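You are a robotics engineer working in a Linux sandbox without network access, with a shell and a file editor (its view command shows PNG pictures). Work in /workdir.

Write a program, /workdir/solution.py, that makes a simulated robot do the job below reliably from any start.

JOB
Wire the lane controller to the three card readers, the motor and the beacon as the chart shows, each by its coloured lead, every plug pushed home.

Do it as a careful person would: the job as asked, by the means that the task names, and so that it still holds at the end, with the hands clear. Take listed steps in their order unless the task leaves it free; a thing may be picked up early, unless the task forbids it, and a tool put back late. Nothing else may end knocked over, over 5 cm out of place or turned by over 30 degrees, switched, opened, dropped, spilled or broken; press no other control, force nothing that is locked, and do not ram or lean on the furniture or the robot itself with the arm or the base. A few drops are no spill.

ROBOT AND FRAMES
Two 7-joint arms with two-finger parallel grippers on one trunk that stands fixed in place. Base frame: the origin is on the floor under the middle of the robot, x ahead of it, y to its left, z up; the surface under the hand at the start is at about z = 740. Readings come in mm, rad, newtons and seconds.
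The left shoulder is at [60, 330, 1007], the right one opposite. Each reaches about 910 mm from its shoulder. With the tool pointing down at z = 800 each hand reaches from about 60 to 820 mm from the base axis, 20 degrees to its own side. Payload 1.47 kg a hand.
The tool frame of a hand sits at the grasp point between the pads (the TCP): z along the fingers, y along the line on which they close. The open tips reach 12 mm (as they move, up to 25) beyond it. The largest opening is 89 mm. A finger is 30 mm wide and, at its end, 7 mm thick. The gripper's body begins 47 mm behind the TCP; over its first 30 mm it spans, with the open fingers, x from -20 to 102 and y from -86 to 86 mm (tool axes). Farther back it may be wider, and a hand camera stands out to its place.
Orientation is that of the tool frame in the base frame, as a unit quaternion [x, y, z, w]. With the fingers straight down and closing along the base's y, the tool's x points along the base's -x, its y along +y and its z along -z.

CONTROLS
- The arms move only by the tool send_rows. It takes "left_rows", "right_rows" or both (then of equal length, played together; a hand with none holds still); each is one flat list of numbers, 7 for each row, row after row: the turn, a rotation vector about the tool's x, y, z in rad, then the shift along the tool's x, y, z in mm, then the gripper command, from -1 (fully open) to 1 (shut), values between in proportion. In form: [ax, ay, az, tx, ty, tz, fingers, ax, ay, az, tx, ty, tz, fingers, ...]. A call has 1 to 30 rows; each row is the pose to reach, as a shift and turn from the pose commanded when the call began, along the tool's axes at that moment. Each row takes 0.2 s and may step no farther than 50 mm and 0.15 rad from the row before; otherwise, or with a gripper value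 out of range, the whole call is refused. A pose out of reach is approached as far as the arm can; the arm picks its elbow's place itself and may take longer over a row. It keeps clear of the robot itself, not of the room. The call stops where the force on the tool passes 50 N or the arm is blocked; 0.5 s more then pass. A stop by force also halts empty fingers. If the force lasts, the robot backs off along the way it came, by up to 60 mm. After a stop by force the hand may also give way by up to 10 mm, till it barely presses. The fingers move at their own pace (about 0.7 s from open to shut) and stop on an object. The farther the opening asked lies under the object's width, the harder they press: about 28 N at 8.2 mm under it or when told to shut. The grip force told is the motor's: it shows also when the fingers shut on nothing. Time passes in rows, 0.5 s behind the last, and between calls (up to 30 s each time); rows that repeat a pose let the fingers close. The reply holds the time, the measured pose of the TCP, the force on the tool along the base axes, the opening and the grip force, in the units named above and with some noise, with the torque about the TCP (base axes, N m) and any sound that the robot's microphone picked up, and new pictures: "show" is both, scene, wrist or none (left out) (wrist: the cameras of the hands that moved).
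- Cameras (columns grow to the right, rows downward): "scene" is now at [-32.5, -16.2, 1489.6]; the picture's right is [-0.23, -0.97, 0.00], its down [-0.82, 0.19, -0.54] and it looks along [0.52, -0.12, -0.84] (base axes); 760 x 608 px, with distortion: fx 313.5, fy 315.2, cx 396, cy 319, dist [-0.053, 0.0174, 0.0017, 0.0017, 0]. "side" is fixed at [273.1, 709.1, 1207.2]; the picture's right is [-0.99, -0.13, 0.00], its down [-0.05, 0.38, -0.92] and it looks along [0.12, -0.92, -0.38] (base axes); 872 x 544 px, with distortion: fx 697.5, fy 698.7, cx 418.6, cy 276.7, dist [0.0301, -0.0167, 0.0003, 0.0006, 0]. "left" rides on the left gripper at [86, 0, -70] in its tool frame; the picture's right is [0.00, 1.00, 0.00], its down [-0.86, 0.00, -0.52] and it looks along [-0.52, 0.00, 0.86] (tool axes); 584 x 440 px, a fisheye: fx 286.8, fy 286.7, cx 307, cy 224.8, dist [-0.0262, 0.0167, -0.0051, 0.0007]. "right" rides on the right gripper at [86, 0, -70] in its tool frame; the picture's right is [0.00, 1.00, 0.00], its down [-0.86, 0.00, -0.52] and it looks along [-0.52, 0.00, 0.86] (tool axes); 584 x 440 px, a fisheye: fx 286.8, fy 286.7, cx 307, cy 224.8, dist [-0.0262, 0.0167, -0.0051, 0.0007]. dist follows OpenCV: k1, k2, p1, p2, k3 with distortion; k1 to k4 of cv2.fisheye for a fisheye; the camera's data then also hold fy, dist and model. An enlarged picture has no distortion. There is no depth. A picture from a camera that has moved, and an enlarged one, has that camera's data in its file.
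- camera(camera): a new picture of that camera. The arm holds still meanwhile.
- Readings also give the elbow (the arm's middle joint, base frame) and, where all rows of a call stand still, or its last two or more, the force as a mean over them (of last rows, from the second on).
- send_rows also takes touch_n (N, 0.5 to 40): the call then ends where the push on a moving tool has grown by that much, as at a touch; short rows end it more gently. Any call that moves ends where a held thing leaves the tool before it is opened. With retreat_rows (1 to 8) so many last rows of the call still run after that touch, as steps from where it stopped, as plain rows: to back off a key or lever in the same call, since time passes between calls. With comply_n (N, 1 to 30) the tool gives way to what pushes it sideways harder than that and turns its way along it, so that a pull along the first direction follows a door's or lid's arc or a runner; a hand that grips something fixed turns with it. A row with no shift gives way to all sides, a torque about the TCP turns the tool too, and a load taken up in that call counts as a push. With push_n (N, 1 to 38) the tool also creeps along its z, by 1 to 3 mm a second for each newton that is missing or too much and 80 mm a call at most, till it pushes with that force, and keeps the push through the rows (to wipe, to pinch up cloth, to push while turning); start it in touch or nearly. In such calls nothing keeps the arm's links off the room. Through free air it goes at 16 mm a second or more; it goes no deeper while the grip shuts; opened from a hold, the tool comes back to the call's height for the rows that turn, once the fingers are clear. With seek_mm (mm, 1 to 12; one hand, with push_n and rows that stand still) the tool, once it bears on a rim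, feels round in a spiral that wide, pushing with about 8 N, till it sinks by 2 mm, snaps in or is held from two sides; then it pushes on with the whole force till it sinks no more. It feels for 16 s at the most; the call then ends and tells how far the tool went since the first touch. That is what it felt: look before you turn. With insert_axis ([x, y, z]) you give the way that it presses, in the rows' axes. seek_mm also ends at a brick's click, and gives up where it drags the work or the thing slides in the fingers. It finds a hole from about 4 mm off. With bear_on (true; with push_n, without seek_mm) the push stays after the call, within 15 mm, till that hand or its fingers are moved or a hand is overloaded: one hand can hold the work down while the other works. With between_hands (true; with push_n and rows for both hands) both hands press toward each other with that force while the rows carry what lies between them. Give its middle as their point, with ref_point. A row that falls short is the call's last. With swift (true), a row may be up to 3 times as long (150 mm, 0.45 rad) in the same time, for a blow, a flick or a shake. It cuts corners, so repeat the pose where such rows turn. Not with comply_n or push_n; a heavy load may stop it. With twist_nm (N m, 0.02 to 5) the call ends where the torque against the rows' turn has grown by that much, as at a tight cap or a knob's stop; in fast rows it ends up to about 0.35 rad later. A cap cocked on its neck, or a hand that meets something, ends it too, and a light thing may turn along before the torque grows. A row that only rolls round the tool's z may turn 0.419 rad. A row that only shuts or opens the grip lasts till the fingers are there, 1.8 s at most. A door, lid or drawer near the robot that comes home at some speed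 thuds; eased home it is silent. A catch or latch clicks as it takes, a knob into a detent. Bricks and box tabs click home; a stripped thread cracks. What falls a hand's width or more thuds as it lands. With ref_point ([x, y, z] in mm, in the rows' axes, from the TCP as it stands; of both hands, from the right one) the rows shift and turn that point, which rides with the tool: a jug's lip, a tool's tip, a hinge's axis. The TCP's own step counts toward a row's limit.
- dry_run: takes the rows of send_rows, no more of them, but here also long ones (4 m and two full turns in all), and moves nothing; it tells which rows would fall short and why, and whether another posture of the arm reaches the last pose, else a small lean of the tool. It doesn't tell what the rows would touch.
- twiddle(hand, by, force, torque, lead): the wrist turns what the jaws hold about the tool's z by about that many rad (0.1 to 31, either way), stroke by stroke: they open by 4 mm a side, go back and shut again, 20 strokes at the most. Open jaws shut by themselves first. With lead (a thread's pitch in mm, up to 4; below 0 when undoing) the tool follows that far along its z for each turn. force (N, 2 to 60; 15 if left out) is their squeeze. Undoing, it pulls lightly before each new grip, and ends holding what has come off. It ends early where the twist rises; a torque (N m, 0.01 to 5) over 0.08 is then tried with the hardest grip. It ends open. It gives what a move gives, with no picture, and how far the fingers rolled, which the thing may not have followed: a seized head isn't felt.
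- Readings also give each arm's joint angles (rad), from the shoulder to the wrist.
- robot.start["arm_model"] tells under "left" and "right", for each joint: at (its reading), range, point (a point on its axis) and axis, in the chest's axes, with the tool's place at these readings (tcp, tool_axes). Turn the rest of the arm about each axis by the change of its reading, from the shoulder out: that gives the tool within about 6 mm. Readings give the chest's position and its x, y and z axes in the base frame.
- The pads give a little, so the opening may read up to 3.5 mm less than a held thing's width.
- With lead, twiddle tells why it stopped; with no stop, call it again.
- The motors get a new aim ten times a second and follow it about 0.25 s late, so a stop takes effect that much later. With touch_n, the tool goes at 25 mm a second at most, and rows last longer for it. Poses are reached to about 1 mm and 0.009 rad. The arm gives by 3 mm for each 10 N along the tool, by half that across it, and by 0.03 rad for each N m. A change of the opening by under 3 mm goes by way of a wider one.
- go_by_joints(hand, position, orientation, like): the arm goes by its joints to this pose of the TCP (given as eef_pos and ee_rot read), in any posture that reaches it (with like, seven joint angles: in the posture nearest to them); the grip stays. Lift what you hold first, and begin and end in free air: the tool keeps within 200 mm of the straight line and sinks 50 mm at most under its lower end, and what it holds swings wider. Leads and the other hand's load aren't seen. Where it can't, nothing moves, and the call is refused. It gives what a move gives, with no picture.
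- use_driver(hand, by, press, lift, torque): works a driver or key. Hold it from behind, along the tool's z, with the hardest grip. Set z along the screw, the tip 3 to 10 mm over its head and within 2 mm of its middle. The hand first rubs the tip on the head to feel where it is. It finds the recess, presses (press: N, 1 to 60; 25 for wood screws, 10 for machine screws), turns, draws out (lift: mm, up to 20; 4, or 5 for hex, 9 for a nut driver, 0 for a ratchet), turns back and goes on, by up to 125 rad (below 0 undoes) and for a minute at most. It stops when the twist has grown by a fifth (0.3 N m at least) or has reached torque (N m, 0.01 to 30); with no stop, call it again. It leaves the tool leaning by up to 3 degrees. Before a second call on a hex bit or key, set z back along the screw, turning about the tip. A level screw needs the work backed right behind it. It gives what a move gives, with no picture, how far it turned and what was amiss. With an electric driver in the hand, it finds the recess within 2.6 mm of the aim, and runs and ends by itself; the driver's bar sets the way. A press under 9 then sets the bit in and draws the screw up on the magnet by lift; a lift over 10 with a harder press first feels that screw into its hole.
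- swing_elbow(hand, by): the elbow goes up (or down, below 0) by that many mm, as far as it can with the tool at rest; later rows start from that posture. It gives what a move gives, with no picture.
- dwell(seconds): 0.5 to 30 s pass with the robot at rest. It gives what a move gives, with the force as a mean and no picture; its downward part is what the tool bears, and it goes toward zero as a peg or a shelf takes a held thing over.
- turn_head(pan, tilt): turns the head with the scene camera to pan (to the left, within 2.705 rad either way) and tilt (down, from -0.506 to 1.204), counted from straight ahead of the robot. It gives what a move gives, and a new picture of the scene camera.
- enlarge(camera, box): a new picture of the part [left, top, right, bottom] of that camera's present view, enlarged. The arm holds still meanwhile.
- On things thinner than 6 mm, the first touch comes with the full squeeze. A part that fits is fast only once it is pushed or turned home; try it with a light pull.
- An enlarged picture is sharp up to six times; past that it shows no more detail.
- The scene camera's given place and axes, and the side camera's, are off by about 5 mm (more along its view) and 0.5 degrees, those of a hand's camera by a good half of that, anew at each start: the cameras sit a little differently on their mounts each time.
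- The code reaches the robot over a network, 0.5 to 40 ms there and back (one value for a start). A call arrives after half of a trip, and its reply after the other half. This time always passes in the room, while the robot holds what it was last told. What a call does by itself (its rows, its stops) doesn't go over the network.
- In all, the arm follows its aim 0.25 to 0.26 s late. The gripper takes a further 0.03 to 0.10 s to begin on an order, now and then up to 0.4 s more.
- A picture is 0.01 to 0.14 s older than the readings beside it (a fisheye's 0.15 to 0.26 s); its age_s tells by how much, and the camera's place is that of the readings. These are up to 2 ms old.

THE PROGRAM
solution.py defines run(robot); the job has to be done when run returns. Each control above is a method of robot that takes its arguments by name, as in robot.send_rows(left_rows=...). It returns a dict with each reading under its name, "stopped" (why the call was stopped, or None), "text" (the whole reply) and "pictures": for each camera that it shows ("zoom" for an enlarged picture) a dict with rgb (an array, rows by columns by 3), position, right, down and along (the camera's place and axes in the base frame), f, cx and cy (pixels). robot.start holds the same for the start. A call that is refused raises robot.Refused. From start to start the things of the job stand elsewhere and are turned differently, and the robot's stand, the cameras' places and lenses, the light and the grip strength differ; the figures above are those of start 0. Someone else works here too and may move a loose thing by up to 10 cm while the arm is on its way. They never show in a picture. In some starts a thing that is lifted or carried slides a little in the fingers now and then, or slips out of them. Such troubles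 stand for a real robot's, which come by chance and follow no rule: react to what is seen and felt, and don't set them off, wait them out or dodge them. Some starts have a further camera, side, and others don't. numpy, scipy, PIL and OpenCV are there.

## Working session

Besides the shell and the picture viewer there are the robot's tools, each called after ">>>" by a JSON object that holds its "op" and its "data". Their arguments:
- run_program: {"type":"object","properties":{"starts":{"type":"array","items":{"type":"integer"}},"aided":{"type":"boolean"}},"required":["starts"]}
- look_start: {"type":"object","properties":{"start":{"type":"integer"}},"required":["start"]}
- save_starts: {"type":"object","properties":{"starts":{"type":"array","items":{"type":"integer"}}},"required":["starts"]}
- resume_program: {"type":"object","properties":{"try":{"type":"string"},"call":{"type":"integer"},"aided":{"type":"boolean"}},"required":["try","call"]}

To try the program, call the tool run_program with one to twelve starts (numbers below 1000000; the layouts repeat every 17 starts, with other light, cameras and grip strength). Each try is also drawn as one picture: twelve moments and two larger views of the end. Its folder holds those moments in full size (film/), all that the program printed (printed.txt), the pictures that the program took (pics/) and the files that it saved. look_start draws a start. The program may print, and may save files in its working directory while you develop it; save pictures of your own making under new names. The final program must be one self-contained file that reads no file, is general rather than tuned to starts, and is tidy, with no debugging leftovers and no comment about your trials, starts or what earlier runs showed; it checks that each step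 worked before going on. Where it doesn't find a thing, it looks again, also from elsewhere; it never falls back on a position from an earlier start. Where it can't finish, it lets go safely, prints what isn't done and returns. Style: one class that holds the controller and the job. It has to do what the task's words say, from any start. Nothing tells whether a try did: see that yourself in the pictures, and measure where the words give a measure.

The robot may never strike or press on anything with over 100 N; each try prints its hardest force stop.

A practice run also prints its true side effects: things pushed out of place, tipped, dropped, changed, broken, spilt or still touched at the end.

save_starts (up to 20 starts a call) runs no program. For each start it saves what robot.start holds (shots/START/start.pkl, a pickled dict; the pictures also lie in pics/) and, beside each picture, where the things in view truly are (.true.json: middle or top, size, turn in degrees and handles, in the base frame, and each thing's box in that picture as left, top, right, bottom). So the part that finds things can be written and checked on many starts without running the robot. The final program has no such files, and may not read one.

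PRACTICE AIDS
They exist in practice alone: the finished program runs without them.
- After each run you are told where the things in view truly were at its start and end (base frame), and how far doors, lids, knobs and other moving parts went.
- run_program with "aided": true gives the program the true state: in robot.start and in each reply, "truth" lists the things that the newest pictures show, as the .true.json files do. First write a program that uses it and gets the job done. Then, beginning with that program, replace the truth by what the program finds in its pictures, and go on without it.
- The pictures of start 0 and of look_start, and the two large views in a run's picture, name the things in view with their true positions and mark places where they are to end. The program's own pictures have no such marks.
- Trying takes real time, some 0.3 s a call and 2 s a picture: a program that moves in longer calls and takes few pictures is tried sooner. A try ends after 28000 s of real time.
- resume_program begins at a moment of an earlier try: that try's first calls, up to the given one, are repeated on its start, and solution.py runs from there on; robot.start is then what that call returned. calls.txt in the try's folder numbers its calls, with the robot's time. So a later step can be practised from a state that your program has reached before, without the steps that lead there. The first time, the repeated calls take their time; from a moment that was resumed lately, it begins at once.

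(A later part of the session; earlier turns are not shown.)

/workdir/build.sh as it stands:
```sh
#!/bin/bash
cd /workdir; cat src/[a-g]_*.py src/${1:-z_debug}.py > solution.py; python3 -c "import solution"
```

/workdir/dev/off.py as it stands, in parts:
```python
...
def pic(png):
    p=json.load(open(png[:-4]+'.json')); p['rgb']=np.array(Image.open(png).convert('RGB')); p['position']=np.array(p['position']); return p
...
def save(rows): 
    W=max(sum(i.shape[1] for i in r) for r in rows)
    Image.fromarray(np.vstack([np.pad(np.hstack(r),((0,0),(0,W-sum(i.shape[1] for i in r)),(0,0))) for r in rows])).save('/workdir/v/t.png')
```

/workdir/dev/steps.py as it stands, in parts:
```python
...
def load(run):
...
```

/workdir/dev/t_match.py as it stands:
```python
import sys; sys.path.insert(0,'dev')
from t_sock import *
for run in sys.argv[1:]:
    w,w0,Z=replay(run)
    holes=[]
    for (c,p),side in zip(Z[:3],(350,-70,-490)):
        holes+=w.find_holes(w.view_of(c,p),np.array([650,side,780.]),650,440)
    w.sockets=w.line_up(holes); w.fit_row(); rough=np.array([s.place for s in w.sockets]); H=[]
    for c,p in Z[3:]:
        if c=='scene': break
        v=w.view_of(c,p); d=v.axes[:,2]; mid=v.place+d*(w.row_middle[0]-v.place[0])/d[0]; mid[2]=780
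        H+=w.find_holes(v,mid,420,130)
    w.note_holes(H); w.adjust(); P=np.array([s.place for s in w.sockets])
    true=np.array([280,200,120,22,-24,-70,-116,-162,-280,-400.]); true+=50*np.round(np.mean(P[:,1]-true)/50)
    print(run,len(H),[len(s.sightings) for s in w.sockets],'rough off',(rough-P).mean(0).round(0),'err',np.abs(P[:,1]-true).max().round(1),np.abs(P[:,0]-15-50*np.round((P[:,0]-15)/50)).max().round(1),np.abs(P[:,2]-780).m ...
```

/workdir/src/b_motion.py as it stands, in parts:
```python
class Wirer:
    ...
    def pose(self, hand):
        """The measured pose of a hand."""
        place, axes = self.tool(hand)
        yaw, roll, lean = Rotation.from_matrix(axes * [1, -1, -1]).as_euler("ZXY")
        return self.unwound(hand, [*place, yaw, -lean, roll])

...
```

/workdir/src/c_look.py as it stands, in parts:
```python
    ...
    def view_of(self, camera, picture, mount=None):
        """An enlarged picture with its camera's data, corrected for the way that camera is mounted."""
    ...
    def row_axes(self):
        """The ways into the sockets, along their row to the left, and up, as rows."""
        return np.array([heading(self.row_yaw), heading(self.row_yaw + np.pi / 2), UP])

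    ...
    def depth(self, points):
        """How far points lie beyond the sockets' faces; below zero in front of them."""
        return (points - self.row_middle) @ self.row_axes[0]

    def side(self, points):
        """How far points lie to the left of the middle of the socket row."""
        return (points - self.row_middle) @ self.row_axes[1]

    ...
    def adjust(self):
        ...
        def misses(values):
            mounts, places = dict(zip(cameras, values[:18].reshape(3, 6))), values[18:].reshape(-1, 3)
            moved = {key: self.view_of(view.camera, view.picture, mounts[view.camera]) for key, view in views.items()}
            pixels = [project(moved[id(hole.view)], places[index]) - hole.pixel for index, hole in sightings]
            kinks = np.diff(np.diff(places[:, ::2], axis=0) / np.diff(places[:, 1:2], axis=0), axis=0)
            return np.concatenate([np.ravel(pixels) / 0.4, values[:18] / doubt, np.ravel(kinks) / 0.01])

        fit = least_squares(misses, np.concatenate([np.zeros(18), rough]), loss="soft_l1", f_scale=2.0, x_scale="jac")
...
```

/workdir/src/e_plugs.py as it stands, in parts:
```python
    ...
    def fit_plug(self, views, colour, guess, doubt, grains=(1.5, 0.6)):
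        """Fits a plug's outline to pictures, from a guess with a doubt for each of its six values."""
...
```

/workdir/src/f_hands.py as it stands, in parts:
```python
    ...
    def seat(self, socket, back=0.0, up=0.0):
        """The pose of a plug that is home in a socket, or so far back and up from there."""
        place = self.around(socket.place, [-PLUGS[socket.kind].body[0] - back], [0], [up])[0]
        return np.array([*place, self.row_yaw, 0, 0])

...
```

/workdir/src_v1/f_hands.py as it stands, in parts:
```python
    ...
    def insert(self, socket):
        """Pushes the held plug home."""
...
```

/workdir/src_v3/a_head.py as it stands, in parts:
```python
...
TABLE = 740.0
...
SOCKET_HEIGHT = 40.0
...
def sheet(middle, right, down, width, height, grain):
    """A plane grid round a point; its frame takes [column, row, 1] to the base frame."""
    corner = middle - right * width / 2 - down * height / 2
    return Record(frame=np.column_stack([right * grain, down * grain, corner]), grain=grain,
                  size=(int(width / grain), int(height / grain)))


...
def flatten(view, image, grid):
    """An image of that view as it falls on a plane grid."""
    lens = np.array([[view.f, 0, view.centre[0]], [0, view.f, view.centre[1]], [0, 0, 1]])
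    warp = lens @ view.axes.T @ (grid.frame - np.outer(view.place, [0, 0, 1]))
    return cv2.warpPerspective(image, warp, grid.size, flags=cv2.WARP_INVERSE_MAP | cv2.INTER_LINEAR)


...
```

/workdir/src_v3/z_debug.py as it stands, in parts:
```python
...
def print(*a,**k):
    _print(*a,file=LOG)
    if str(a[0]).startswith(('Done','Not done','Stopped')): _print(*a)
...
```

```bash
cd /workdir && python3 - <<'EOF'
def sub(p,old,new):
    s=open(p).read(); assert s.count(old)==1,(p,old); open(p,'w').write(s.replace(old,new))
sub('src/c_look.py','''            return np.concatenate([np.ravel(pixels) / 0.4, values[:18] / doubt, np.ravel(kinks) / 0.01])
''','''            return np.concatenate([np.ravel(pixels) / 0.4, values[:18] / doubt, np.ravel(kinks) / 0.01,
                                   places[:, 2] - TABLE - SOCKET_HEIGHT])
''')
EOF
./build.sh; python3 dev/t_match.py $(ls runs | grep '^01[678]'); python3 - <<'EOF'
import glob,re,numpy as np
for f in sorted(glob.glob('/workdir/runs/01[78]*/log.txt')):
    L=open(f).read().split('\n')
    for i,l in enumerate(L):
        if l.startswith('   held'):
            v=[float(x) for x in re.findall(r'\[([^\]]*)\]',l)[0].split()]
            if abs(v[0])>1.5 or abs(v[4])>8: print(f[14:25],re.sub(' +',' ',' | '.join([L[i-1],l,L[i+1],L[i+2]]))[:230])
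EOF
```

```text
016_start0 75 [2, 3, 6, 7, 7, 7, 8, 7, 3, 1] rough off [-0.  7.  0.] err 0.8 0.7 0.4
016_start10 64 [2, 2, 5, 7, 7, 6, 7, 6, 3, 3] rough off [3. 9. 0.] err 0.6 1.5 0.3
016_start8 69 [2, 2, 6, 7, 7, 7, 7, 6, 3, 2] rough off [-2.  0.  0.] err 0.3 0.6 0.6
016_start9 63 [2, 2, 4, 7, 7, 7, 7, 7, 4, 3] rough off [10. -5.  1.] err 0.7 1.5 0.9
017_start17 61 [2, 3, 3, 7, 7, 7, 8, 8, 3, 3] rough off [18. -3. -0.] err 1.3 0.8 0.5
017_start25 63 [2, 2, 4, 8, 7, 7, 8, 7, 3, 2] rough off [ 6. -8. -0.] err 0.1 0.5 0.1
017_start26 69 [3, 3, 8, 7, 7, 7, 8, 9, 4, 3] rough off [-8.  1.  0.] err 0.6 1.0 0.6
017_start27 58 [3, 3, 6, 8, 8, 7, 8, 9, 3, 4] rough off [-16.  -3.   1.] err 1.1 1.1 1.3
018_start18 57 [3, 3, 6, 7, 7, 7, 8, 8, 4, 3] rough off [-16.  -3.   1.] err 0.4 1.4 1.5
018_start19 71 [3, 3, 4, 8, 8, 7, 7, 8, 3, 4] rough off [-5. -5. -0.] err 0.5 0.4 0.6
018_start21 69 [3, 3, 8, 7, 7, 7, 8, 8, 4, 3] rough off [-2. -0. -0.] err 0.9 0.3 0.3
018_start22 55 [2, 2, 3, 8, 7, 7, 7, 9, 4, 3] rough off [-14. -17.   0.] err 0.5 0.6 0.5
018_start23 71 [3, 3, 5, 8, 7, 7, 8, 8, 3, 4] rough off [-1. -9.  1.] err 0.5 0.7 1.8
018_start28 70 [3, 3, 5, 7, 7, 7, 7, 7, 4, 3] rough off [11. -2.  0.] err 0.3 0.3 0.4
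018_start29 78 [3, 3, 7, 8, 8, 7, 8, 7, 3, 4] rough off [-1.  2.  0.] err 0.6 1.0 1.0
017_start17  #93 t177 took 15.9 asked 0 28.2 | held [ 1.6 1. 0. -0.1 1.1 0. ] fit 0.91 | snap stopped in row 15 ['h: [8.7, 0.1, 1.0]'] | #98 t192 pushed [-0.4 -0.9 1.4 -0.3 1.8 0. ]
017_start17  #135 t265 took 13.9 asked 0 28.0 | held [0.1 0.9 0. 1.2 8.3 0. ] fit 0.85 | snap stopped in row 14 [': [6.9, -0.1, 0.6]'] | #140 t284 pushed [ 0. -0.6 0.7 0.2 1.4 0. ]
017_start17  #244 t477 took 15.9 asked 0 28.1 | held [ 5.2 0.6 0. -0.1 -1.3 0. ] fit 0.86 | snap stopped in row 21 ['h: [7.1, 0.3, 1.1]'] | #250 t500 pushed [ 0.5 -0.5 1. 0.2 2.5 0. ]
017_start17  #265 t522 took 15.9 asked 0 28.0 | held [ 1.6 0.9 0. -0.5 -3. 0. ] fit 0.81 | snap stopped in row 15 ['h: [9.2, 0.2, 1.2]'] | #271 t544 pushed [-0.4 -1.4 0.9 -0.3 2.2 0. ]
017_start25  #95 t185 took 15.8 asked 0 27.8 | held [ 2.1 0. -0. -0.4 -2.1 0. ] fit 0.84 | snap stopped in row 18 [': [6.9, -0.2, 0.9]'] | #101 t214 pushed [0.7 0.1 0.9 0.1 2. 0. ]
017_start27  #246 t475 took 16.0 asked 0 25.0 | held [ 1.6 -0.5 0. -0.4 -1.2 0. ] fit 0.88 | snap stopped in row 17 ['h: [6.8, 0.4, 0.9]'] | #252 t496 pushed [ 0.8 0.4 1.9 -0.1 1.6 0. ]
017_start27  #303 t587 took 16.0 asked 0 24.9 | held [ 2. -0.4 0. 0.2 -3.7 0. ] fit 0.82 | snap stopped in row 18 ['h: [6.3, 0.2, 0.8]'] | #309 t607 pushed [ 1. 0.6 1.4 -0.2 1.5 0. ]
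018_start18  #157 t292 took 15.9 asked 0 27.9 | held [-1.6 -1.1 0. -0.3 1.4 0. ] fit 0.91 | snap stopped in row 18 ['h: [7.1, 0.1, 1.4]'] | #163 t314 pushed [-1. 0. 1.3 -0. 2.5 0. ]
018_start19  #68 t104 took 14.0 asked 0 24.4 | held [ 2.2 0.1 0. 0.2 -5.9 0. ] fit 0.88 | snap stopped in row 22 ['h: [9.6, 0.1, 3.8]'] | #73 t124 pushed [ 2.5 -0.1 3.1 -0.1 6.8 0. ]
018_start21  #175 t346 took 15.9 asked 0 28.0 | held [ -0.4 0.7 0. -0.1 -10.5 0. ] fit 0.85 | snap stopped in row 30 ['[16.1, -0.4, -1.5]'] | #181 t374 pushed [-0.6 -0.4 -3.2 0.3 9.1 0. ]
018_start22  #133 t253 took 16.0 asked 0 28.1 | held [ 1.8 -1.3 0. -0. -0. 0. ] fit 0.89 | snap stopped in row 19 [': [7.0, -0.8, 1.2]'] | #138 t268 pushed [3.1 0.2 0.4 0.2 2.7 0. ]
018_start22  #815 t1933 took 15.8 asked 0 27.3 | held [ 1.7 -1.5 -0. -0.4 -1.6 0. ] fit 0.82 | snap stopped in row 28 [': [6.8, -0.3, 1.4]'] | #821 t1958 pushed [ 3.2 -0. 1.5 -0.1 2.5 0. ]
018_start22  #837 t1980 took 16.1 asked 0 28.2 | held [ 2.8 -1.6 0. -0.3 -3. 0. ] fit 0.83 | snap stopped in row 29 [': [7.0, -0.6, 1.4]'] | #843 t2004 pushed [ 4.2 -0.1 0.1 0.1 3.4 0. ]
018_start22  #858 t2026 took 15.9 asked 0 28.0 | held [ 3. -1.3 0. -0.7 -10.7 0. ] fit 0.66 | snap stopped in row 18 [': [9.7, -0.1, 2.2]'] | #864 t2047 pushed [ 4.8 -0. 0.3 0.1 3.7 0. ]
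018_start23  #61 t100 took 15.9 asked 0 20.9 | held [ 1.6 -0.3 0. 0.4 -1. 0. ] fit 0.89 | snap stopped in row 19 [': [7.4, -0.1, 1.7]'] | #67 t118 pushed [ 0.1 0.2 2.5 -0. 3. 0. ]
018_start23  #132 t243 took 15.8 asked 0 21.0 | held [ 1.8 -0.1 -0. 0. -3.3 0. ] fit 0.83 | snap stopped in row 15 [' [12.0, -0.4, 2.1]'] | #138 t266 pushed [-0.1 0.2 2.7 0.5 1.8 0. ]
018_start23  #153 t290 took 16.3 asked 0 21.4 | held [ 2. 0.1 0. -0.4 -2.1 0. ] fit 0.87 | snap stopped in row 30 [': [7.0, -0.8, 1.1]'] | #159 t313 pushed [0.9 0.2 1.7 0.2 2.1 0. ]
018_start23  #235 t460 took 14.1 asked 0 20.2 | held [ 1.7 0.1 -0. 0.3 5.1 0. ] fit 0.89 | snap stopped in row 15 ['h: [7.2, 0.1, 1.1]'] | #240 t475 pushed [0.7 0.3 0.9 0.1 2. 0. ]
018_start23  #255 t494 took 16.2 asked 0 20.1 | held [ 4.1 -0.3 0. 1.2 -17.7 0. ] fit 0.79 | snap stopped in row 16 [' [11.6, -0.1, 1.9]'] | #260 t514 pushed [3. 0.4 1.2 0.4 2.1 0. ]
018_start23  #275 t534 took 16.0 asked 0 20.9 | held [ 2.2 -0.1 -0. 0.4 -7.3 0. ] fit 0.79 | snap stopped in row 29 ['h: [6.4, 0.4, 0.6]'] | #281 t558 pushed [ 1. 0.2 0.9 -0.1 0.8 0. ]
018_start28  #122 t230 took 15.9 asked 0 27.2 | held [-0.3 -0.4 -0. -0.2 9.2 0. ] fit 0.89 | snap stopped in row 19 [': [6.9, -0.3, 1.4]'] | #127 t245 pushed [0.1 0.5 0.2 0.1 2.6 0. ]
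018_start28  #184 t361 took 15.9 asked 0 27.6 | held [ 1.7 -0.5 0. -0.1 -1.4 0. ] fit 0.76 | snap stopped in row 20 [': [7.1, -0.3, 1.3]'] | #190 t380 pushed [0.4 0.4 0.6 0.3 3. 0. ]
018_start29  #103 t188 took 15.9 asked 0 27.8 | held [-0.3 0.6 -0. 0.4 23.1 0. ] fit 0.86 | snap stopped in row 18 ['h: [6.1, 0.3, 1.0]'] | #108 t207 pushed [-0.7 -0.2 1.5 0.2 2.2 0. ]
018_start29  #123 t230 took 15.8 asked 0 28.5 | held [ 0.5 0.7 0. -0.3 10. 0. ] fit 0.90 | snap stopped in row 18 [': [6.4, -0.3, 1.2]'] | #128 t246 pushed [-0.7 -0.3 1.3 0.3 2.4 0. ]
018_start29  #228 t452 took 16.1 asked 0 27.4 | held [ 5.2 0.8 -0. -0.9 -22.8 0. ] fit 0.75 | snap stopped in row 21 [': [6.9, -0.1, 1.1]'] | #234 t475 pushed [ 4.4 0.3 1.2 -0.3 2.1 0. ]
```

>>> {"op": "run_program", "data": {"starts": [20,24,30,31,32,33,35,39]}}

```text
start 20: the program ran to its end; ended at 500 s after 261 calls; force stops 0; side effects: none; picture: runs/019_start20/film.png
truly, at the start (base frame, mm): yellow lead middle [596.0, 38.0, 743.0]; yellow plug middle [600.0, -103.0, 747.0], turned -151.0 degrees; yellow plug middle [635.0, -84.0, 747.0], turned -151.0 degrees; green lead middle [452.0, 238.0, 743.0]; green plug middle [452.0, 98.0, 747.0], turned -172.0 degrees; green plug middle [491.0, 104.0, 747.0], turned -172.0 degrees; blue lead middle [552.0, 148.0, 743.0]; blue plug middle [527.0, -7.0, 747.0], turned 178.0 degrees; blue plug middle [567.0, -8.0, 747.0], turned 178.0 degrees; red lead middle [482.0, -255.0, 743.0]; red plug middle [490.0, -118.0, 747.0], turned -12.0 degrees; red plug middle [529.0, -126.0, 747.0], turned -12.0 degrees; orange lead middle [616.0, -335.0, 743.0]; orange plug middle [559.0, -210.0, 747.0], turned 16.0 degrees; orange plug middle [598.0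, -199.0, 747.0], turned 16.0 degrees
truly, at the end (base frame, mm): yellow lead middle [605.0, 111.0, 760.0]; yellow plug middle [702.0, 22.0, 780.0], turned -90.0 degrees; yellow plug middle [702.0, 200.0, 780.0], turned -89.0 degrees; green lead middle [570.0, 50.0, 761.0]; green plug middle [702.0, -24.0, 781.0], turned -90.0 degrees; green plug middle [702.0, 120.0, 780.0], turned -90.0 degrees; blue lead middle [603.0, 127.0, 758.0]; blue plug middle [702.0, -69.0, 780.0], turned -92.0 degrees; blue plug middle [702.0, 280.0, 780.0], turned -89.0 degrees; red lead middle [588.0, -258.0, 763.0]; red plug middle [701.0, -116.0, 781.0], turned -90.0 degrees; red plug middle [701.0, -400.0, 781.0], turned -90.0 degrees; orange lead middle [570.0, -230.0, 757.0]; orange plug middle [701.0, -162.0, 780.0], turned -89.0 degrees; orange plug middle [701.0, -280.0, 780.0], turned -90.0 degrees
Done: every plug is home.
steps 10 tows 0 setbacks 0 leant 0 refused 0

start 24: the program ran to its end; ended at 505 s after 261 calls; force stops 0; side effects: none; picture: runs/019_start24/film.png
truly, at the start (base frame, mm): yellow lead middle [466.0, 182.0, 743.0]; yellow plug middle [500.0, 45.0, 747.0], turned -144.0 degrees; yellow plug middle [532.0, 68.0, 747.0], turned -144.0 degrees; green lead middle [316.0, 181.0, 743.0]; green plug middle [327.0, 43.0, 747.0], turned -167.0 degrees; green plug middle [366.0, 52.0, 747.0], turned -167.0 degrees; blue lead middle [399.0, 280.0, 743.0]; blue plug middle [396.0, 124.0, 747.0], turned -174.0 degrees; blue plug middle [436.0, 128.0, 747.0], turned -174.0 degrees; red lead middle [459.0, -141.0, 743.0]; red plug middle [387.0, -24.0, 747.0], turned 21.0 degrees; red plug middle [424.0, -8.0, 747.0], turned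 23.0 degrees; orange lead middle [423.0, -201.0, 745.0]; orange plug middle [483.0, -81.0, 747.0], turned -35.0 degrees; orange plug middle [516.0, -96.0, 747.0], turned -37.0 degrees
truly, at the end (base frame, mm): yellow lead middle [479.0, 212.0, 764.0]; yellow plug middle [602.0, 122.0, 780.0], turned -90.0 degrees; yellow plug middle [602.0, 300.0, 780.0], turned -90.0 degrees; green lead middle [474.0, 180.0, 778.0]; green plug middle [602.0, 76.0, 781.0], turned -90.0 degrees; green plug middle [602.0, 220.0, 780.0], turned -90.0 degrees; blue lead middle [479.0, 205.0, 777.0]; blue plug middle [602.0, 30.0, 780.0], turned -91.0 degrees; blue plug middle [602.0, 380.0, 780.0], turned -89.0 degrees; red lead middle [506.0, -159.0, 767.0]; red plug middle [601.0, -16.0, 781.0], turned -90.0 degrees; red plug middle [601.0, -300.0, 781.0], turned -90.0 degrees; orange lead middle [510.0, -190.0, 756.0]; orange plug middle [600.0, -63.0, 780.0], turned -88.0 degrees; orange plug middle [601.0, -180.0, 780.0], turned -89.0 degrees
Done: every plug is home.
steps 10 tows 0 setbacks 0 leant 0 refused 0

start 30: the program ran to its end; ended at 635 s after 327 calls; force stops 0; side effects: none; picture: runs/019_start30/film.png
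truly, at the start (base frame, mm): yellow lead middle [560.0, 117.0, 743.0]; yellow plug middle [560.0, -23.0, 747.0], turned -172.0 degrees; yellow plug middle [599.0, -17.0, 747.0], turned -172.0 degrees; green lead middle [321.0, 36.0, 743.0]; green plug middle [311.0, -103.0, 747.0], turned -176.0 degrees; green plug middle [351.0, -100.0, 747.0], turned -176.0 degrees; blue lead middle [472.0, 138.0, 743.0]; blue plug middle [398.0, 0.0, 747.0], turned 159.0 degrees; blue plug middle [436.0, -14.0, 747.0], turned 159.0 degrees; red lead middle [362.0, -356.0, 743.0]; red plug middle [387.0, -221.0, 747.0], turned -19.0 degrees; red plug middle [425.0, -234.0, 747.0], turned -19.0 degrees; orange lead middle [566.0, -346.0, 743.0]; orange plug middle [541.0, -216.0, 747.0], turned 12.0 degrees; orange plug middle [580.0, -207.0, 747.0], turned 12.0 degrees
truly, at the end (base frame, mm): yellow lead middle [510.0, 113.0, 764.0]; yellow plug middle [602.0, 150.0, 780.0], turned -90.0 degrees; yellow plug middle [602.0, -27.0, 780.0], turned -93.0 degrees; green lead middle [470.0, 0.0, 760.0]; green plug middle [602.0, -74.0, 781.0], turned -90.0 degrees; green plug middle [602.0, 70.0, 780.0], turned -90.0 degrees; blue lead middle [480.0, 66.0, 758.0]; blue plug middle [602.0, -120.0, 780.0], turned -90.0 degrees; blue plug middle [602.0, 230.0, 780.0], turned -90.0 degrees; red lead middle [489.0, -308.0, 762.0]; red plug middle [601.0, -166.0, 780.0], turned -90.0 degrees; red plug middle [601.0, -450.0, 780.0], turned -90.0 degrees; orange lead middle [479.0, -270.0, 759.0]; orange plug middle [601.0, -330.0, 780.0], turned -90.0 degrees; orange plug middle [601.0, -212.0, 781.0], turned -90.0 degrees
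Done: every plug is home.
steps 14 tows 4 setbacks 0 leant 0 refused 3

start 31: the program ran to its end; ended at 564 s after 286 calls; force stops 0; side effects: none; picture: runs/019_start31/film.png
truly, at the start (base frame, mm): yellow lead middle [625.0, 139.0, 743.0]; yellow plug middle [589.0, 4.0, 747.0], turned 173.0 degrees; yellow plug middle [629.0, 0.0, 747.0], turned 174.0 degrees; green lead middle [448.0, 20.0, 743.0]; green plug middle [411.0, -115.0, 747.0], turned 173.0 degrees; green plug middle [451.0, -119.0, 747.0], turned 173.0 degrees; blue lead middle [525.0, 132.0, 743.0]; blue plug middle [501.0, -23.0, 747.0], turned 179.0 degrees; blue plug middle [541.0, -24.0, 747.0], turned 179.0 degrees; red lead middle [599.0, -245.0, 743.0]; red plug middle [522.0, -131.0, 747.0], turned 26.0 degrees; red plug middle [558.0, -114.0, 747.0], turned 26.0 degrees; orange lead middle [590.0, -449.0, 743.0]; orange plug middle [637.0, -321.0, 747.0], turned -29.0 degrees; orange plug middle [672.0, -340.0, 747.0], turned -29.0 degrees
truly, at the end (base frame, mm): yellow lead middle [574.0, 72.0, 760.0]; yellow plug middle [702.0, -27.0, 780.0], turned -92.0 degrees; yellow plug middle [702.0, 150.0, 780.0], turned -90.0 degrees; green lead middle [570.0, 1.0, 762.0]; green plug middle [702.0, -74.0, 781.0], turned -90.0 degrees; green plug middle [702.0, 70.0, 780.0], turned -90.0 degrees; blue lead middle [579.0, 61.0, 757.0]; blue plug middle [702.0, -120.0, 781.0], turned -91.0 degrees; blue plug middle [702.0, 230.0, 780.0], turned -90.0 degrees; red lead middle [630.0, -311.0, 767.0]; red plug middle [701.0, -166.0, 780.0], turned -90.0 degrees; red plug middle [700.0, -450.0, 781.0], turned -90.0 degrees; orange lead middle [608.0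, -323.0, 764.0]; orange plug middle [700.0, -330.0, 780.0], turned -90.0 degrees; orange plug middle [700.0, -212.0, 780.0], turned -89.0 degrees
Done: every plug is home.
steps 12 tows 1 setbacks 1 leant 0 refused 0

start 32: the program ran to its end; ended at 545 s after 277 calls; force stops 0; side effects: none; picture: runs/019_start32/film.png
truly, at the start (base frame, mm): yellow lead middle [508.0, 173.0, 745.0]; yellow plug middle [584.0, 57.0, 747.0], turned -138.0 degrees; yellow plug middle [615.0, 82.0, 747.0], turned -142.0 degrees; green lead middle [414.0, 50.0, 743.0]; green plug middle [398.0, -81.0, 747.0], turned 168.0 degrees; green plug middle [437.0, -89.0, 747.0], turned 168.0 degrees; blue lead middle [510.0, 142.0, 744.0]; blue plug middle [446.0, -1.0, 747.0], turned 164.0 degrees; blue plug middle [485.0, -13.0, 747.0], turned 164.0 degrees; red lead middle [524.0, -381.0, 743.0]; red plug middle [437.0, -276.0, 747.0], turned 31.0 degrees; red plug middle [471.0, -255.0, 747.0], turned 31.0 degrees; orange lead middle [627.0, -212.0, 743.0]; orange plug middle [581.0, -89.0, 747.0], turned 23.0 degrees; orange plug middle [618.0, -74.0, 747.0], turned 23.0 degrees
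truly, at the end (base frame, mm): yellow lead middle [560.0, 128.0, 764.0]; yellow plug middle [652.0, 23.0, 780.0], turned -91.0 degrees; yellow plug middle [652.0, 200.0, 780.0], turned -90.0 degrees; green lead middle [523.0, 34.0, 761.0]; green plug middle [652.0, -24.0, 781.0], turned -90.0 degrees; green plug middle [652.0, 120.0, 780.0], turned -90.0 degrees; blue lead middle [566.0, 110.0, 766.0]; blue plug middle [652.0, -69.0, 780.0], turned -90.0 degrees; blue plug middle [652.0, 280.0, 781.0], turned -89.0 degrees; red lead middle [539.0, -258.0, 762.0]; red plug middle [650.0, -116.0, 781.0], turned -90.0 degrees; red plug middle [651.0, -400.0, 780.0], turned -90.0 degrees; orange lead middle [546.0, -255.0, 760.0]; orange plug middle [651.0, -280.0, 780.0], turned -90.0 degrees; orange plug middle [650.0, -162.0, 781.0], turned -89.0 degrees
Done: every plug is home.
steps 11 tows 1 setbacks 0 leant 0 refused 0

start 33: the program ran to its end; ended at 508 s after 263 calls; force stops 0; side effects: none; picture: runs/019_start33/film.png
truly, at the start (base frame, mm): yellow lead middle [668.0, 256.0, 743.0]; yellow plug middle [605.0, 137.0, 747.0], turned 150.0 degrees; yellow plug middle [639.0, 117.0, 747.0], turned 150.0 degrees; green lead middle [470.0, 258.0, 743.0]; green plug middle [435.0, 124.0, 747.0], turned 173.0 degrees; green plug middle [474.0, 119.0, 747.0], turned 173.0 degrees; blue lead middle [534.0, 221.0, 743.0]; blue plug middle [510.0, 66.0, 747.0], turned 179.0 degrees; blue plug middle [550.0, 65.0, 747.0], turned 179.0 degrees; red lead middle [572.0, -241.0, 744.0]; red plug middle [476.0, -139.0, 747.0], turned 30.0 degrees; red plug middle [520.0, -115.0, 747.0], turned 34.0 degrees; orange lead middle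 [519.0, -150.0, 743.0]; orange plug middle [508.0, -12.0, 747.0], turned -7.0 degrees; orange plug middle [548.0, -18.0, 747.0], turned -2.0 degrees
truly, at the end (base frame, mm): yellow lead middle [641.0, 228.0, 773.0]; yellow plug middle [702.0, 73.0, 780.0], turned -92.0 degrees; yellow plug middle [702.0, 250.0, 780.0], turned -90.0 degrees; green lead middle [570.0, 100.0, 761.0]; green plug middle [702.0, 26.0, 780.0], turned -90.0 degrees; green plug middle [702.0, 170.0, 780.0], turned -90.0 degrees; blue lead middle [584.0, 154.0, 758.0]; blue plug middle [702.0, -20.0, 780.0], turned -90.0 degrees; blue plug middle [702.0, 330.0, 780.0], turned -90.0 degrees; red lead middle [589.0, -208.0, 760.0]; red plug middle [701.0, -66.0, 780.0], turned -90.0 degrees; red plug middle [701.0, -350.0, 781.0], turned -90.0 degrees; orange lead middle [569.0, -174.0, 760.0]; orange plug middle [701.0, -112.0, 781.0], turned -90.0 degrees; orange plug middle [701.0, -230.0, 780.0], turned -90.0 degrees
Done: every plug is home.
steps 10 tows 0 setbacks 0 leant 0 refused 0

start 35: the program ran to its end; ended at 601 s after 305 calls; force stops 0; side effects: none; picture: runs/019_start35/film.png
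truly, at the start (base frame, mm): yellow lead middle [666.0, 214.0, 743.0]; yellow plug middle [644.0, 76.0, 747.0], turned 176.0 degrees; yellow plug middle [674.0, 79.0, 747.0], turned 180.0 degrees; green lead middle [492.0, 24.0, 743.0]; green plug middle [456.0, -95.0, 747.0], turned 147.0 degrees; green plug middle [490.0, -116.0, 747.0], turned 147.0 degrees; blue lead middle [590.0, 236.0, 743.0]; blue plug middle [520.0, 96.0, 747.0], turned 161.0 degrees; blue plug middle [558.0, 83.0, 747.0], turned 161.0 degrees; red lead middle [583.0, -204.0, 743.0]; red plug middle [594.0, -67.0, 747.0], turned -13.0 degrees; red plug middle [631.0, -77.0, 747.0], turned -15.0 degrees; orange lead middle [613.0, -321.0, 743.0]; orange plug middle [651.0, -189.0, 747.0], turned -17.0 degrees; orange plug middle [675.0, -202.0, 747.0], turned -28.0 degrees
truly, at the end (base frame, mm): yellow lead middle [585.0, 111.0, 759.0]; yellow plug middle [702.0, 200.0, 780.0], turned -90.0 degrees; yellow plug middle [702.0, 22.0, 780.0], turned -90.0 degrees; green lead middle [572.0, 32.0, 759.0]; green plug middle [702.0, -24.0, 781.0], turned -90.0 degrees; green plug middle [702.0, 120.0, 780.0], turned -90.0 degrees; blue lead middle [581.0, 107.0, 758.0]; blue plug middle [702.0, -69.0, 780.0], turned -91.0 degrees; blue plug middle [702.0, 280.0, 780.0], turned -89.0 degrees; red lead middle [590.0, -253.0, 761.0]; red plug middle [701.0, -116.0, 781.0], turned -90.0 degrees; red plug middle [701.0, -400.0, 781.0], turned -90.0 degrees; orange lead middle [582.0, -254.0, 757.0]; orange plug middle [700.0, -280.0, 780.0], turned -88.0 degrees; orange plug middle [701.0, -162.0, 780.0], turned -89.0 degrees
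Done: every plug is home.
steps 13 tows 2 setbacks 0 leant 0 refused 0

start 39: the program ran to its end; ended at 568 s after 278 calls; force stops 0; side effects: none; picture: runs/019_start39/film.png
truly, at the start (base frame, mm): yellow lead middle [499.0, 94.0, 743.0]; yellow plug middle [539.0, -40.0, 747.0], turned -154.0 degrees; yellow plug middle [575.0, -21.0, 747.0], turned -156.0 degrees; green lead middle [309.0, 163.0, 743.0]; green plug middle [311.0, 24.0, 747.0], turned -171.0 degrees; green plug middle [351.0, 30.0, 747.0], turned -171.0 degrees; blue lead middle [456.0, 191.0, 744.0]; blue plug middle [397.0, 47.0, 747.0], turned 165.0 degrees; blue plug middle [433.0, 36.0, 747.0], turned 171.0 degrees; red lead middle [327.0, -243.0, 743.0]; red plug middle [324.0, -106.0, 747.0], turned -7.0 degrees; red plug middle [364.0, -111.0, 747.0], turned -7.0 degrees; orange lead middle [502.0, -398.0, 743.0]; orange plug middle [502.0, -261.0, 747.0], turned -8.0 degrees; orange plug middle [542.0, -267.0, 747.0], turned -8.0 degrees
truly, at the end (base frame, mm): yellow lead middle [493.0, 117.0, 758.0]; yellow plug middle [602.0, 200.0, 780.0], turned -89.0 degrees; yellow plug middle [602.0, 22.0, 780.0], turned -91.0 degrees; green lead middle [470.0, 51.0, 760.0]; green plug middle [602.0, -23.0, 781.0], turned -90.0 degrees; green plug middle [602.0, 120.0, 780.0], turned -90.0 degrees; blue lead middle [479.0, 106.0, 759.0]; blue plug middle [601.0, -69.0, 780.0], turned -91.0 degrees; blue plug middle [602.0, 280.0, 780.0], turned -89.0 degrees; red lead middle [488.0, -258.0, 762.0]; red plug middle [601.0, -116.0, 780.0], turned -90.0 degrees; red plug middle [601.0, -400.0, 780.0], turned -90.0 degrees; orange lead middle [469.0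, -222.0, 758.0]; orange plug middle [601.0, -162.0, 780.0], turned -90.0 degrees; orange plug middle [601.0, -280.0, 780.0], turned -90.0 degrees
Done: every plug is home.
steps 11 tows 1 setbacks 0 leant 0 refused 0
```

```bash
cd /workdir; ls runs/019_start39 runs/019_start39/film | head -60; cat > dev/ends.py <<'EOF'
import sys; sys.path.insert(0,'dev')
from steps import *
ims=[]
for run in sys.argv[1:]:
    k,w,pp=load(run)[-1]; views=[w.view_of('scene',pic(p)) for p in pp]
    mid=np.array([*w.row_middle[:2],760.])-120*w.row_axes[0]
    grid=S.sheet(mid,-w.row_axes[1],-w.row_axes[0],820,330,1.3)
    a,b=[S.flatten(v,v.rgb,grid) for v in views]
    im=np.ascontiguousarray(np.where(cv2.erode(a.any(2).astype(np.uint8),np.ones((3,3)))[...,None]>0,a,b))
    cv2.putText(im,run,(5,245),0,0.6,(255,0,255),1); ims.append(im)
    w.overview=views
    outs=[]
    for c,ss in w.wiring.items():
        for s in ss:
            v=views[int(w.side(s.place)<0)]; p=w.fit_plug([v],c,w.seat(s,3),S.LYING,(1.5,0.9))
            outs.append('%s%.1f/%.1f'%(c[0],-w.depth(p.pose[:3])-14,s.home if s.home is not None else -9))
    print(run,*outs)
save([ims[i:i+3] for i in range(0,len(ims),3)])
EOF
rm -f v/t.png; python3 dev/ends.py $(ls runs | grep '^01[789]' | grep -v start22)
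```

```text
runs/019_start39:
calls.txt
film
film.png
log.txt
moves.txt
pics
printed.txt
solution.py
state_052.pkl
state_072.pkl
state_092.pkl
state_113.pkl
state_128.pkl
state_148.pkl
state_170.pkl
state_194.pkl
state_215.pkl
state_236.pkl
state_257.pkl
state_278.pkl

runs/019_start39/film:
00_0s.png
01_15s.png
02_36s.png
03_62s.png
04_91s.png
05_129s.png
06_168s.png
07_222s.png
08_282s.png
09_362s.png
10_461s.png
11_568s.png
017_start17 y-1.6/0.0 y-1.1/0.0 g-1.1/0.0 g-0.8/0.0 b-1.2/0.0 b-0.5/0.0 r-0.0/0.0 r0.0/0.0 o-0.8/0.0 o-0.4/0.0
017_start25 y-0.9/0.0 y-0.9/0.0 g-0.5/0.0 g-0.8/0.0 b-0.4/0.0 b-0.3/0.0 r0.1/0.0 r0.3/0.2 o-0.3/0.0 o0.2/0.0
017_start26 y0.5/0.0 y-0.2/0.0 g-0.1/0.0 g0.0/0.0 b0.0/0.0 b0.1/0.0 r0.5/0.4 r0.4/0.2 o0.4/0.2 o0.4/0.2
017_start27 y-1.5/0.0 y-1.1/0.0 g-1.0/0.0 g-0.8/0.0 b-0.8/0.0 b-0.1/0.0 r-0.3/0.0 r-0.5/0.0 o-1.3/0.0 o-0.3/0.0
018_start18 y0.2/0.0 y-0.6/0.0 g-0.0/0.1 g-0.2/0.0 b0.9/0.3 b-0.1/0.0 r0.8/0.5 r0.3/0.0 o0.1/0.0 o-0.2/0.0
018_start19 y-1.7/0.0 y-1.2/0.0 g-1.5/0.0 g-1.2/0.0 b-1.1/0.0 b-1.2/0.0 r-0.6/0.0 r-0.8/0.0 o-0.5/0.0 o-0.2/0.0
018_start21 y0.4/0.0 y-0.6/0.0 g-0.4/0.0 g-0.5/0.0 b-0.3/0.0 b-0.1/0.0 r0.5/0.4 r-0.2/0.0 o0.4/0.5 o0.2/0.2
018_start23 y-0.4/0.0 y-0.5/0.0 g0.4/0.4 g-0.1/0.0 b0.2/0.1 b-0.4/0.0 r1.0/0.2 r0.0/0.0 o-0.5/0.0 o-0.5/0.0
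018_start28 y-0.8/0.0 y-0.8/0.0 g-0.8/0.0 g-0.6/0.0 b-0.1/0.0 b-0.5/0.0 r-0.1/0.0 r0.0/0.0 o0.8/0.4 o0.4/0.1
018_start29 y-0.5/0.0 y-0.3/0.0 g-0.0/0.0 g0.0/0.0 b1.1/1.0 b0.1/0.0 r0.8/0.9 r-0.1/0.0 o0.9/0.3 o0.5/0.2
019_start20 y-0.7/0.0 y-0.7/0.0 g-0.5/0.0 g-0.2/0.0 b0.9/0.2 b0.1/0.0 r0.5/0.6 r0.0/0.0 o-0.1/0.0 o0.5/0.0
019_start24 y-0.3/0.0 y-0.8/0.0 g-0.4/0.0 g-0.5/0.0 b-0.2/0.0 b0.1/0.0 r0.3/0.5 r-0.4/0.0 o0.2/0.0 o0.0/0.0
019_start30 y-0.0/0.0 y-0.5/0.0 g-0.4/0.0 g-0.3/0.0 b-0.3/0.0 b-0.3/0.0 r-0.0/0.0 r-0.2/0.0 o-0.2/0.0 o0.2/0.0
019_start31 y0.1/0.0 y-0.5/0.0 g-0.2/0.0 g0.1/0.0 b-0.1/0.0 b0.8/0.6 r0.6/0.6 r-0.0/0.0 o0.8/0.0 o0.1/0.0
019_start32 y-1.6/0.0 y-0.8/0.0 g-1.6/0.0 g-1.1/0.0 b-0.9/0.0 b0.7/0.5 r-0.0/0.0 r0.9/0.8 o-0.1/0.0 o1.1/0.2
019_start33 y-0.1/0.0 y-0.3/0.0 g-0.4/0.0 g-0.5/0.0 b-0.3/0.0 b0.1/0.0 r0.7/0.7 r-0.6/0.0 o-0.7/0.0 o-0.3/0.0
019_start35 y-0.9/0.0 y-0.9/0.0 g-0.9/0.0 g0.0/0.1 b0.3/0.0 b0.4/0.0 r0.3/0.3 r0.0/0.0 o0.0/0.0 o1.1/1.1
019_start39 y-0.5/0.0 y-0.7/0.0 g-0.5/0.0 g-0.6/0.0 b0.7/0.6 b-0.6/0.0 r0.3/0.2 r-0.4/0.0 o-0.2/0.0 o-0.3/0.0
```

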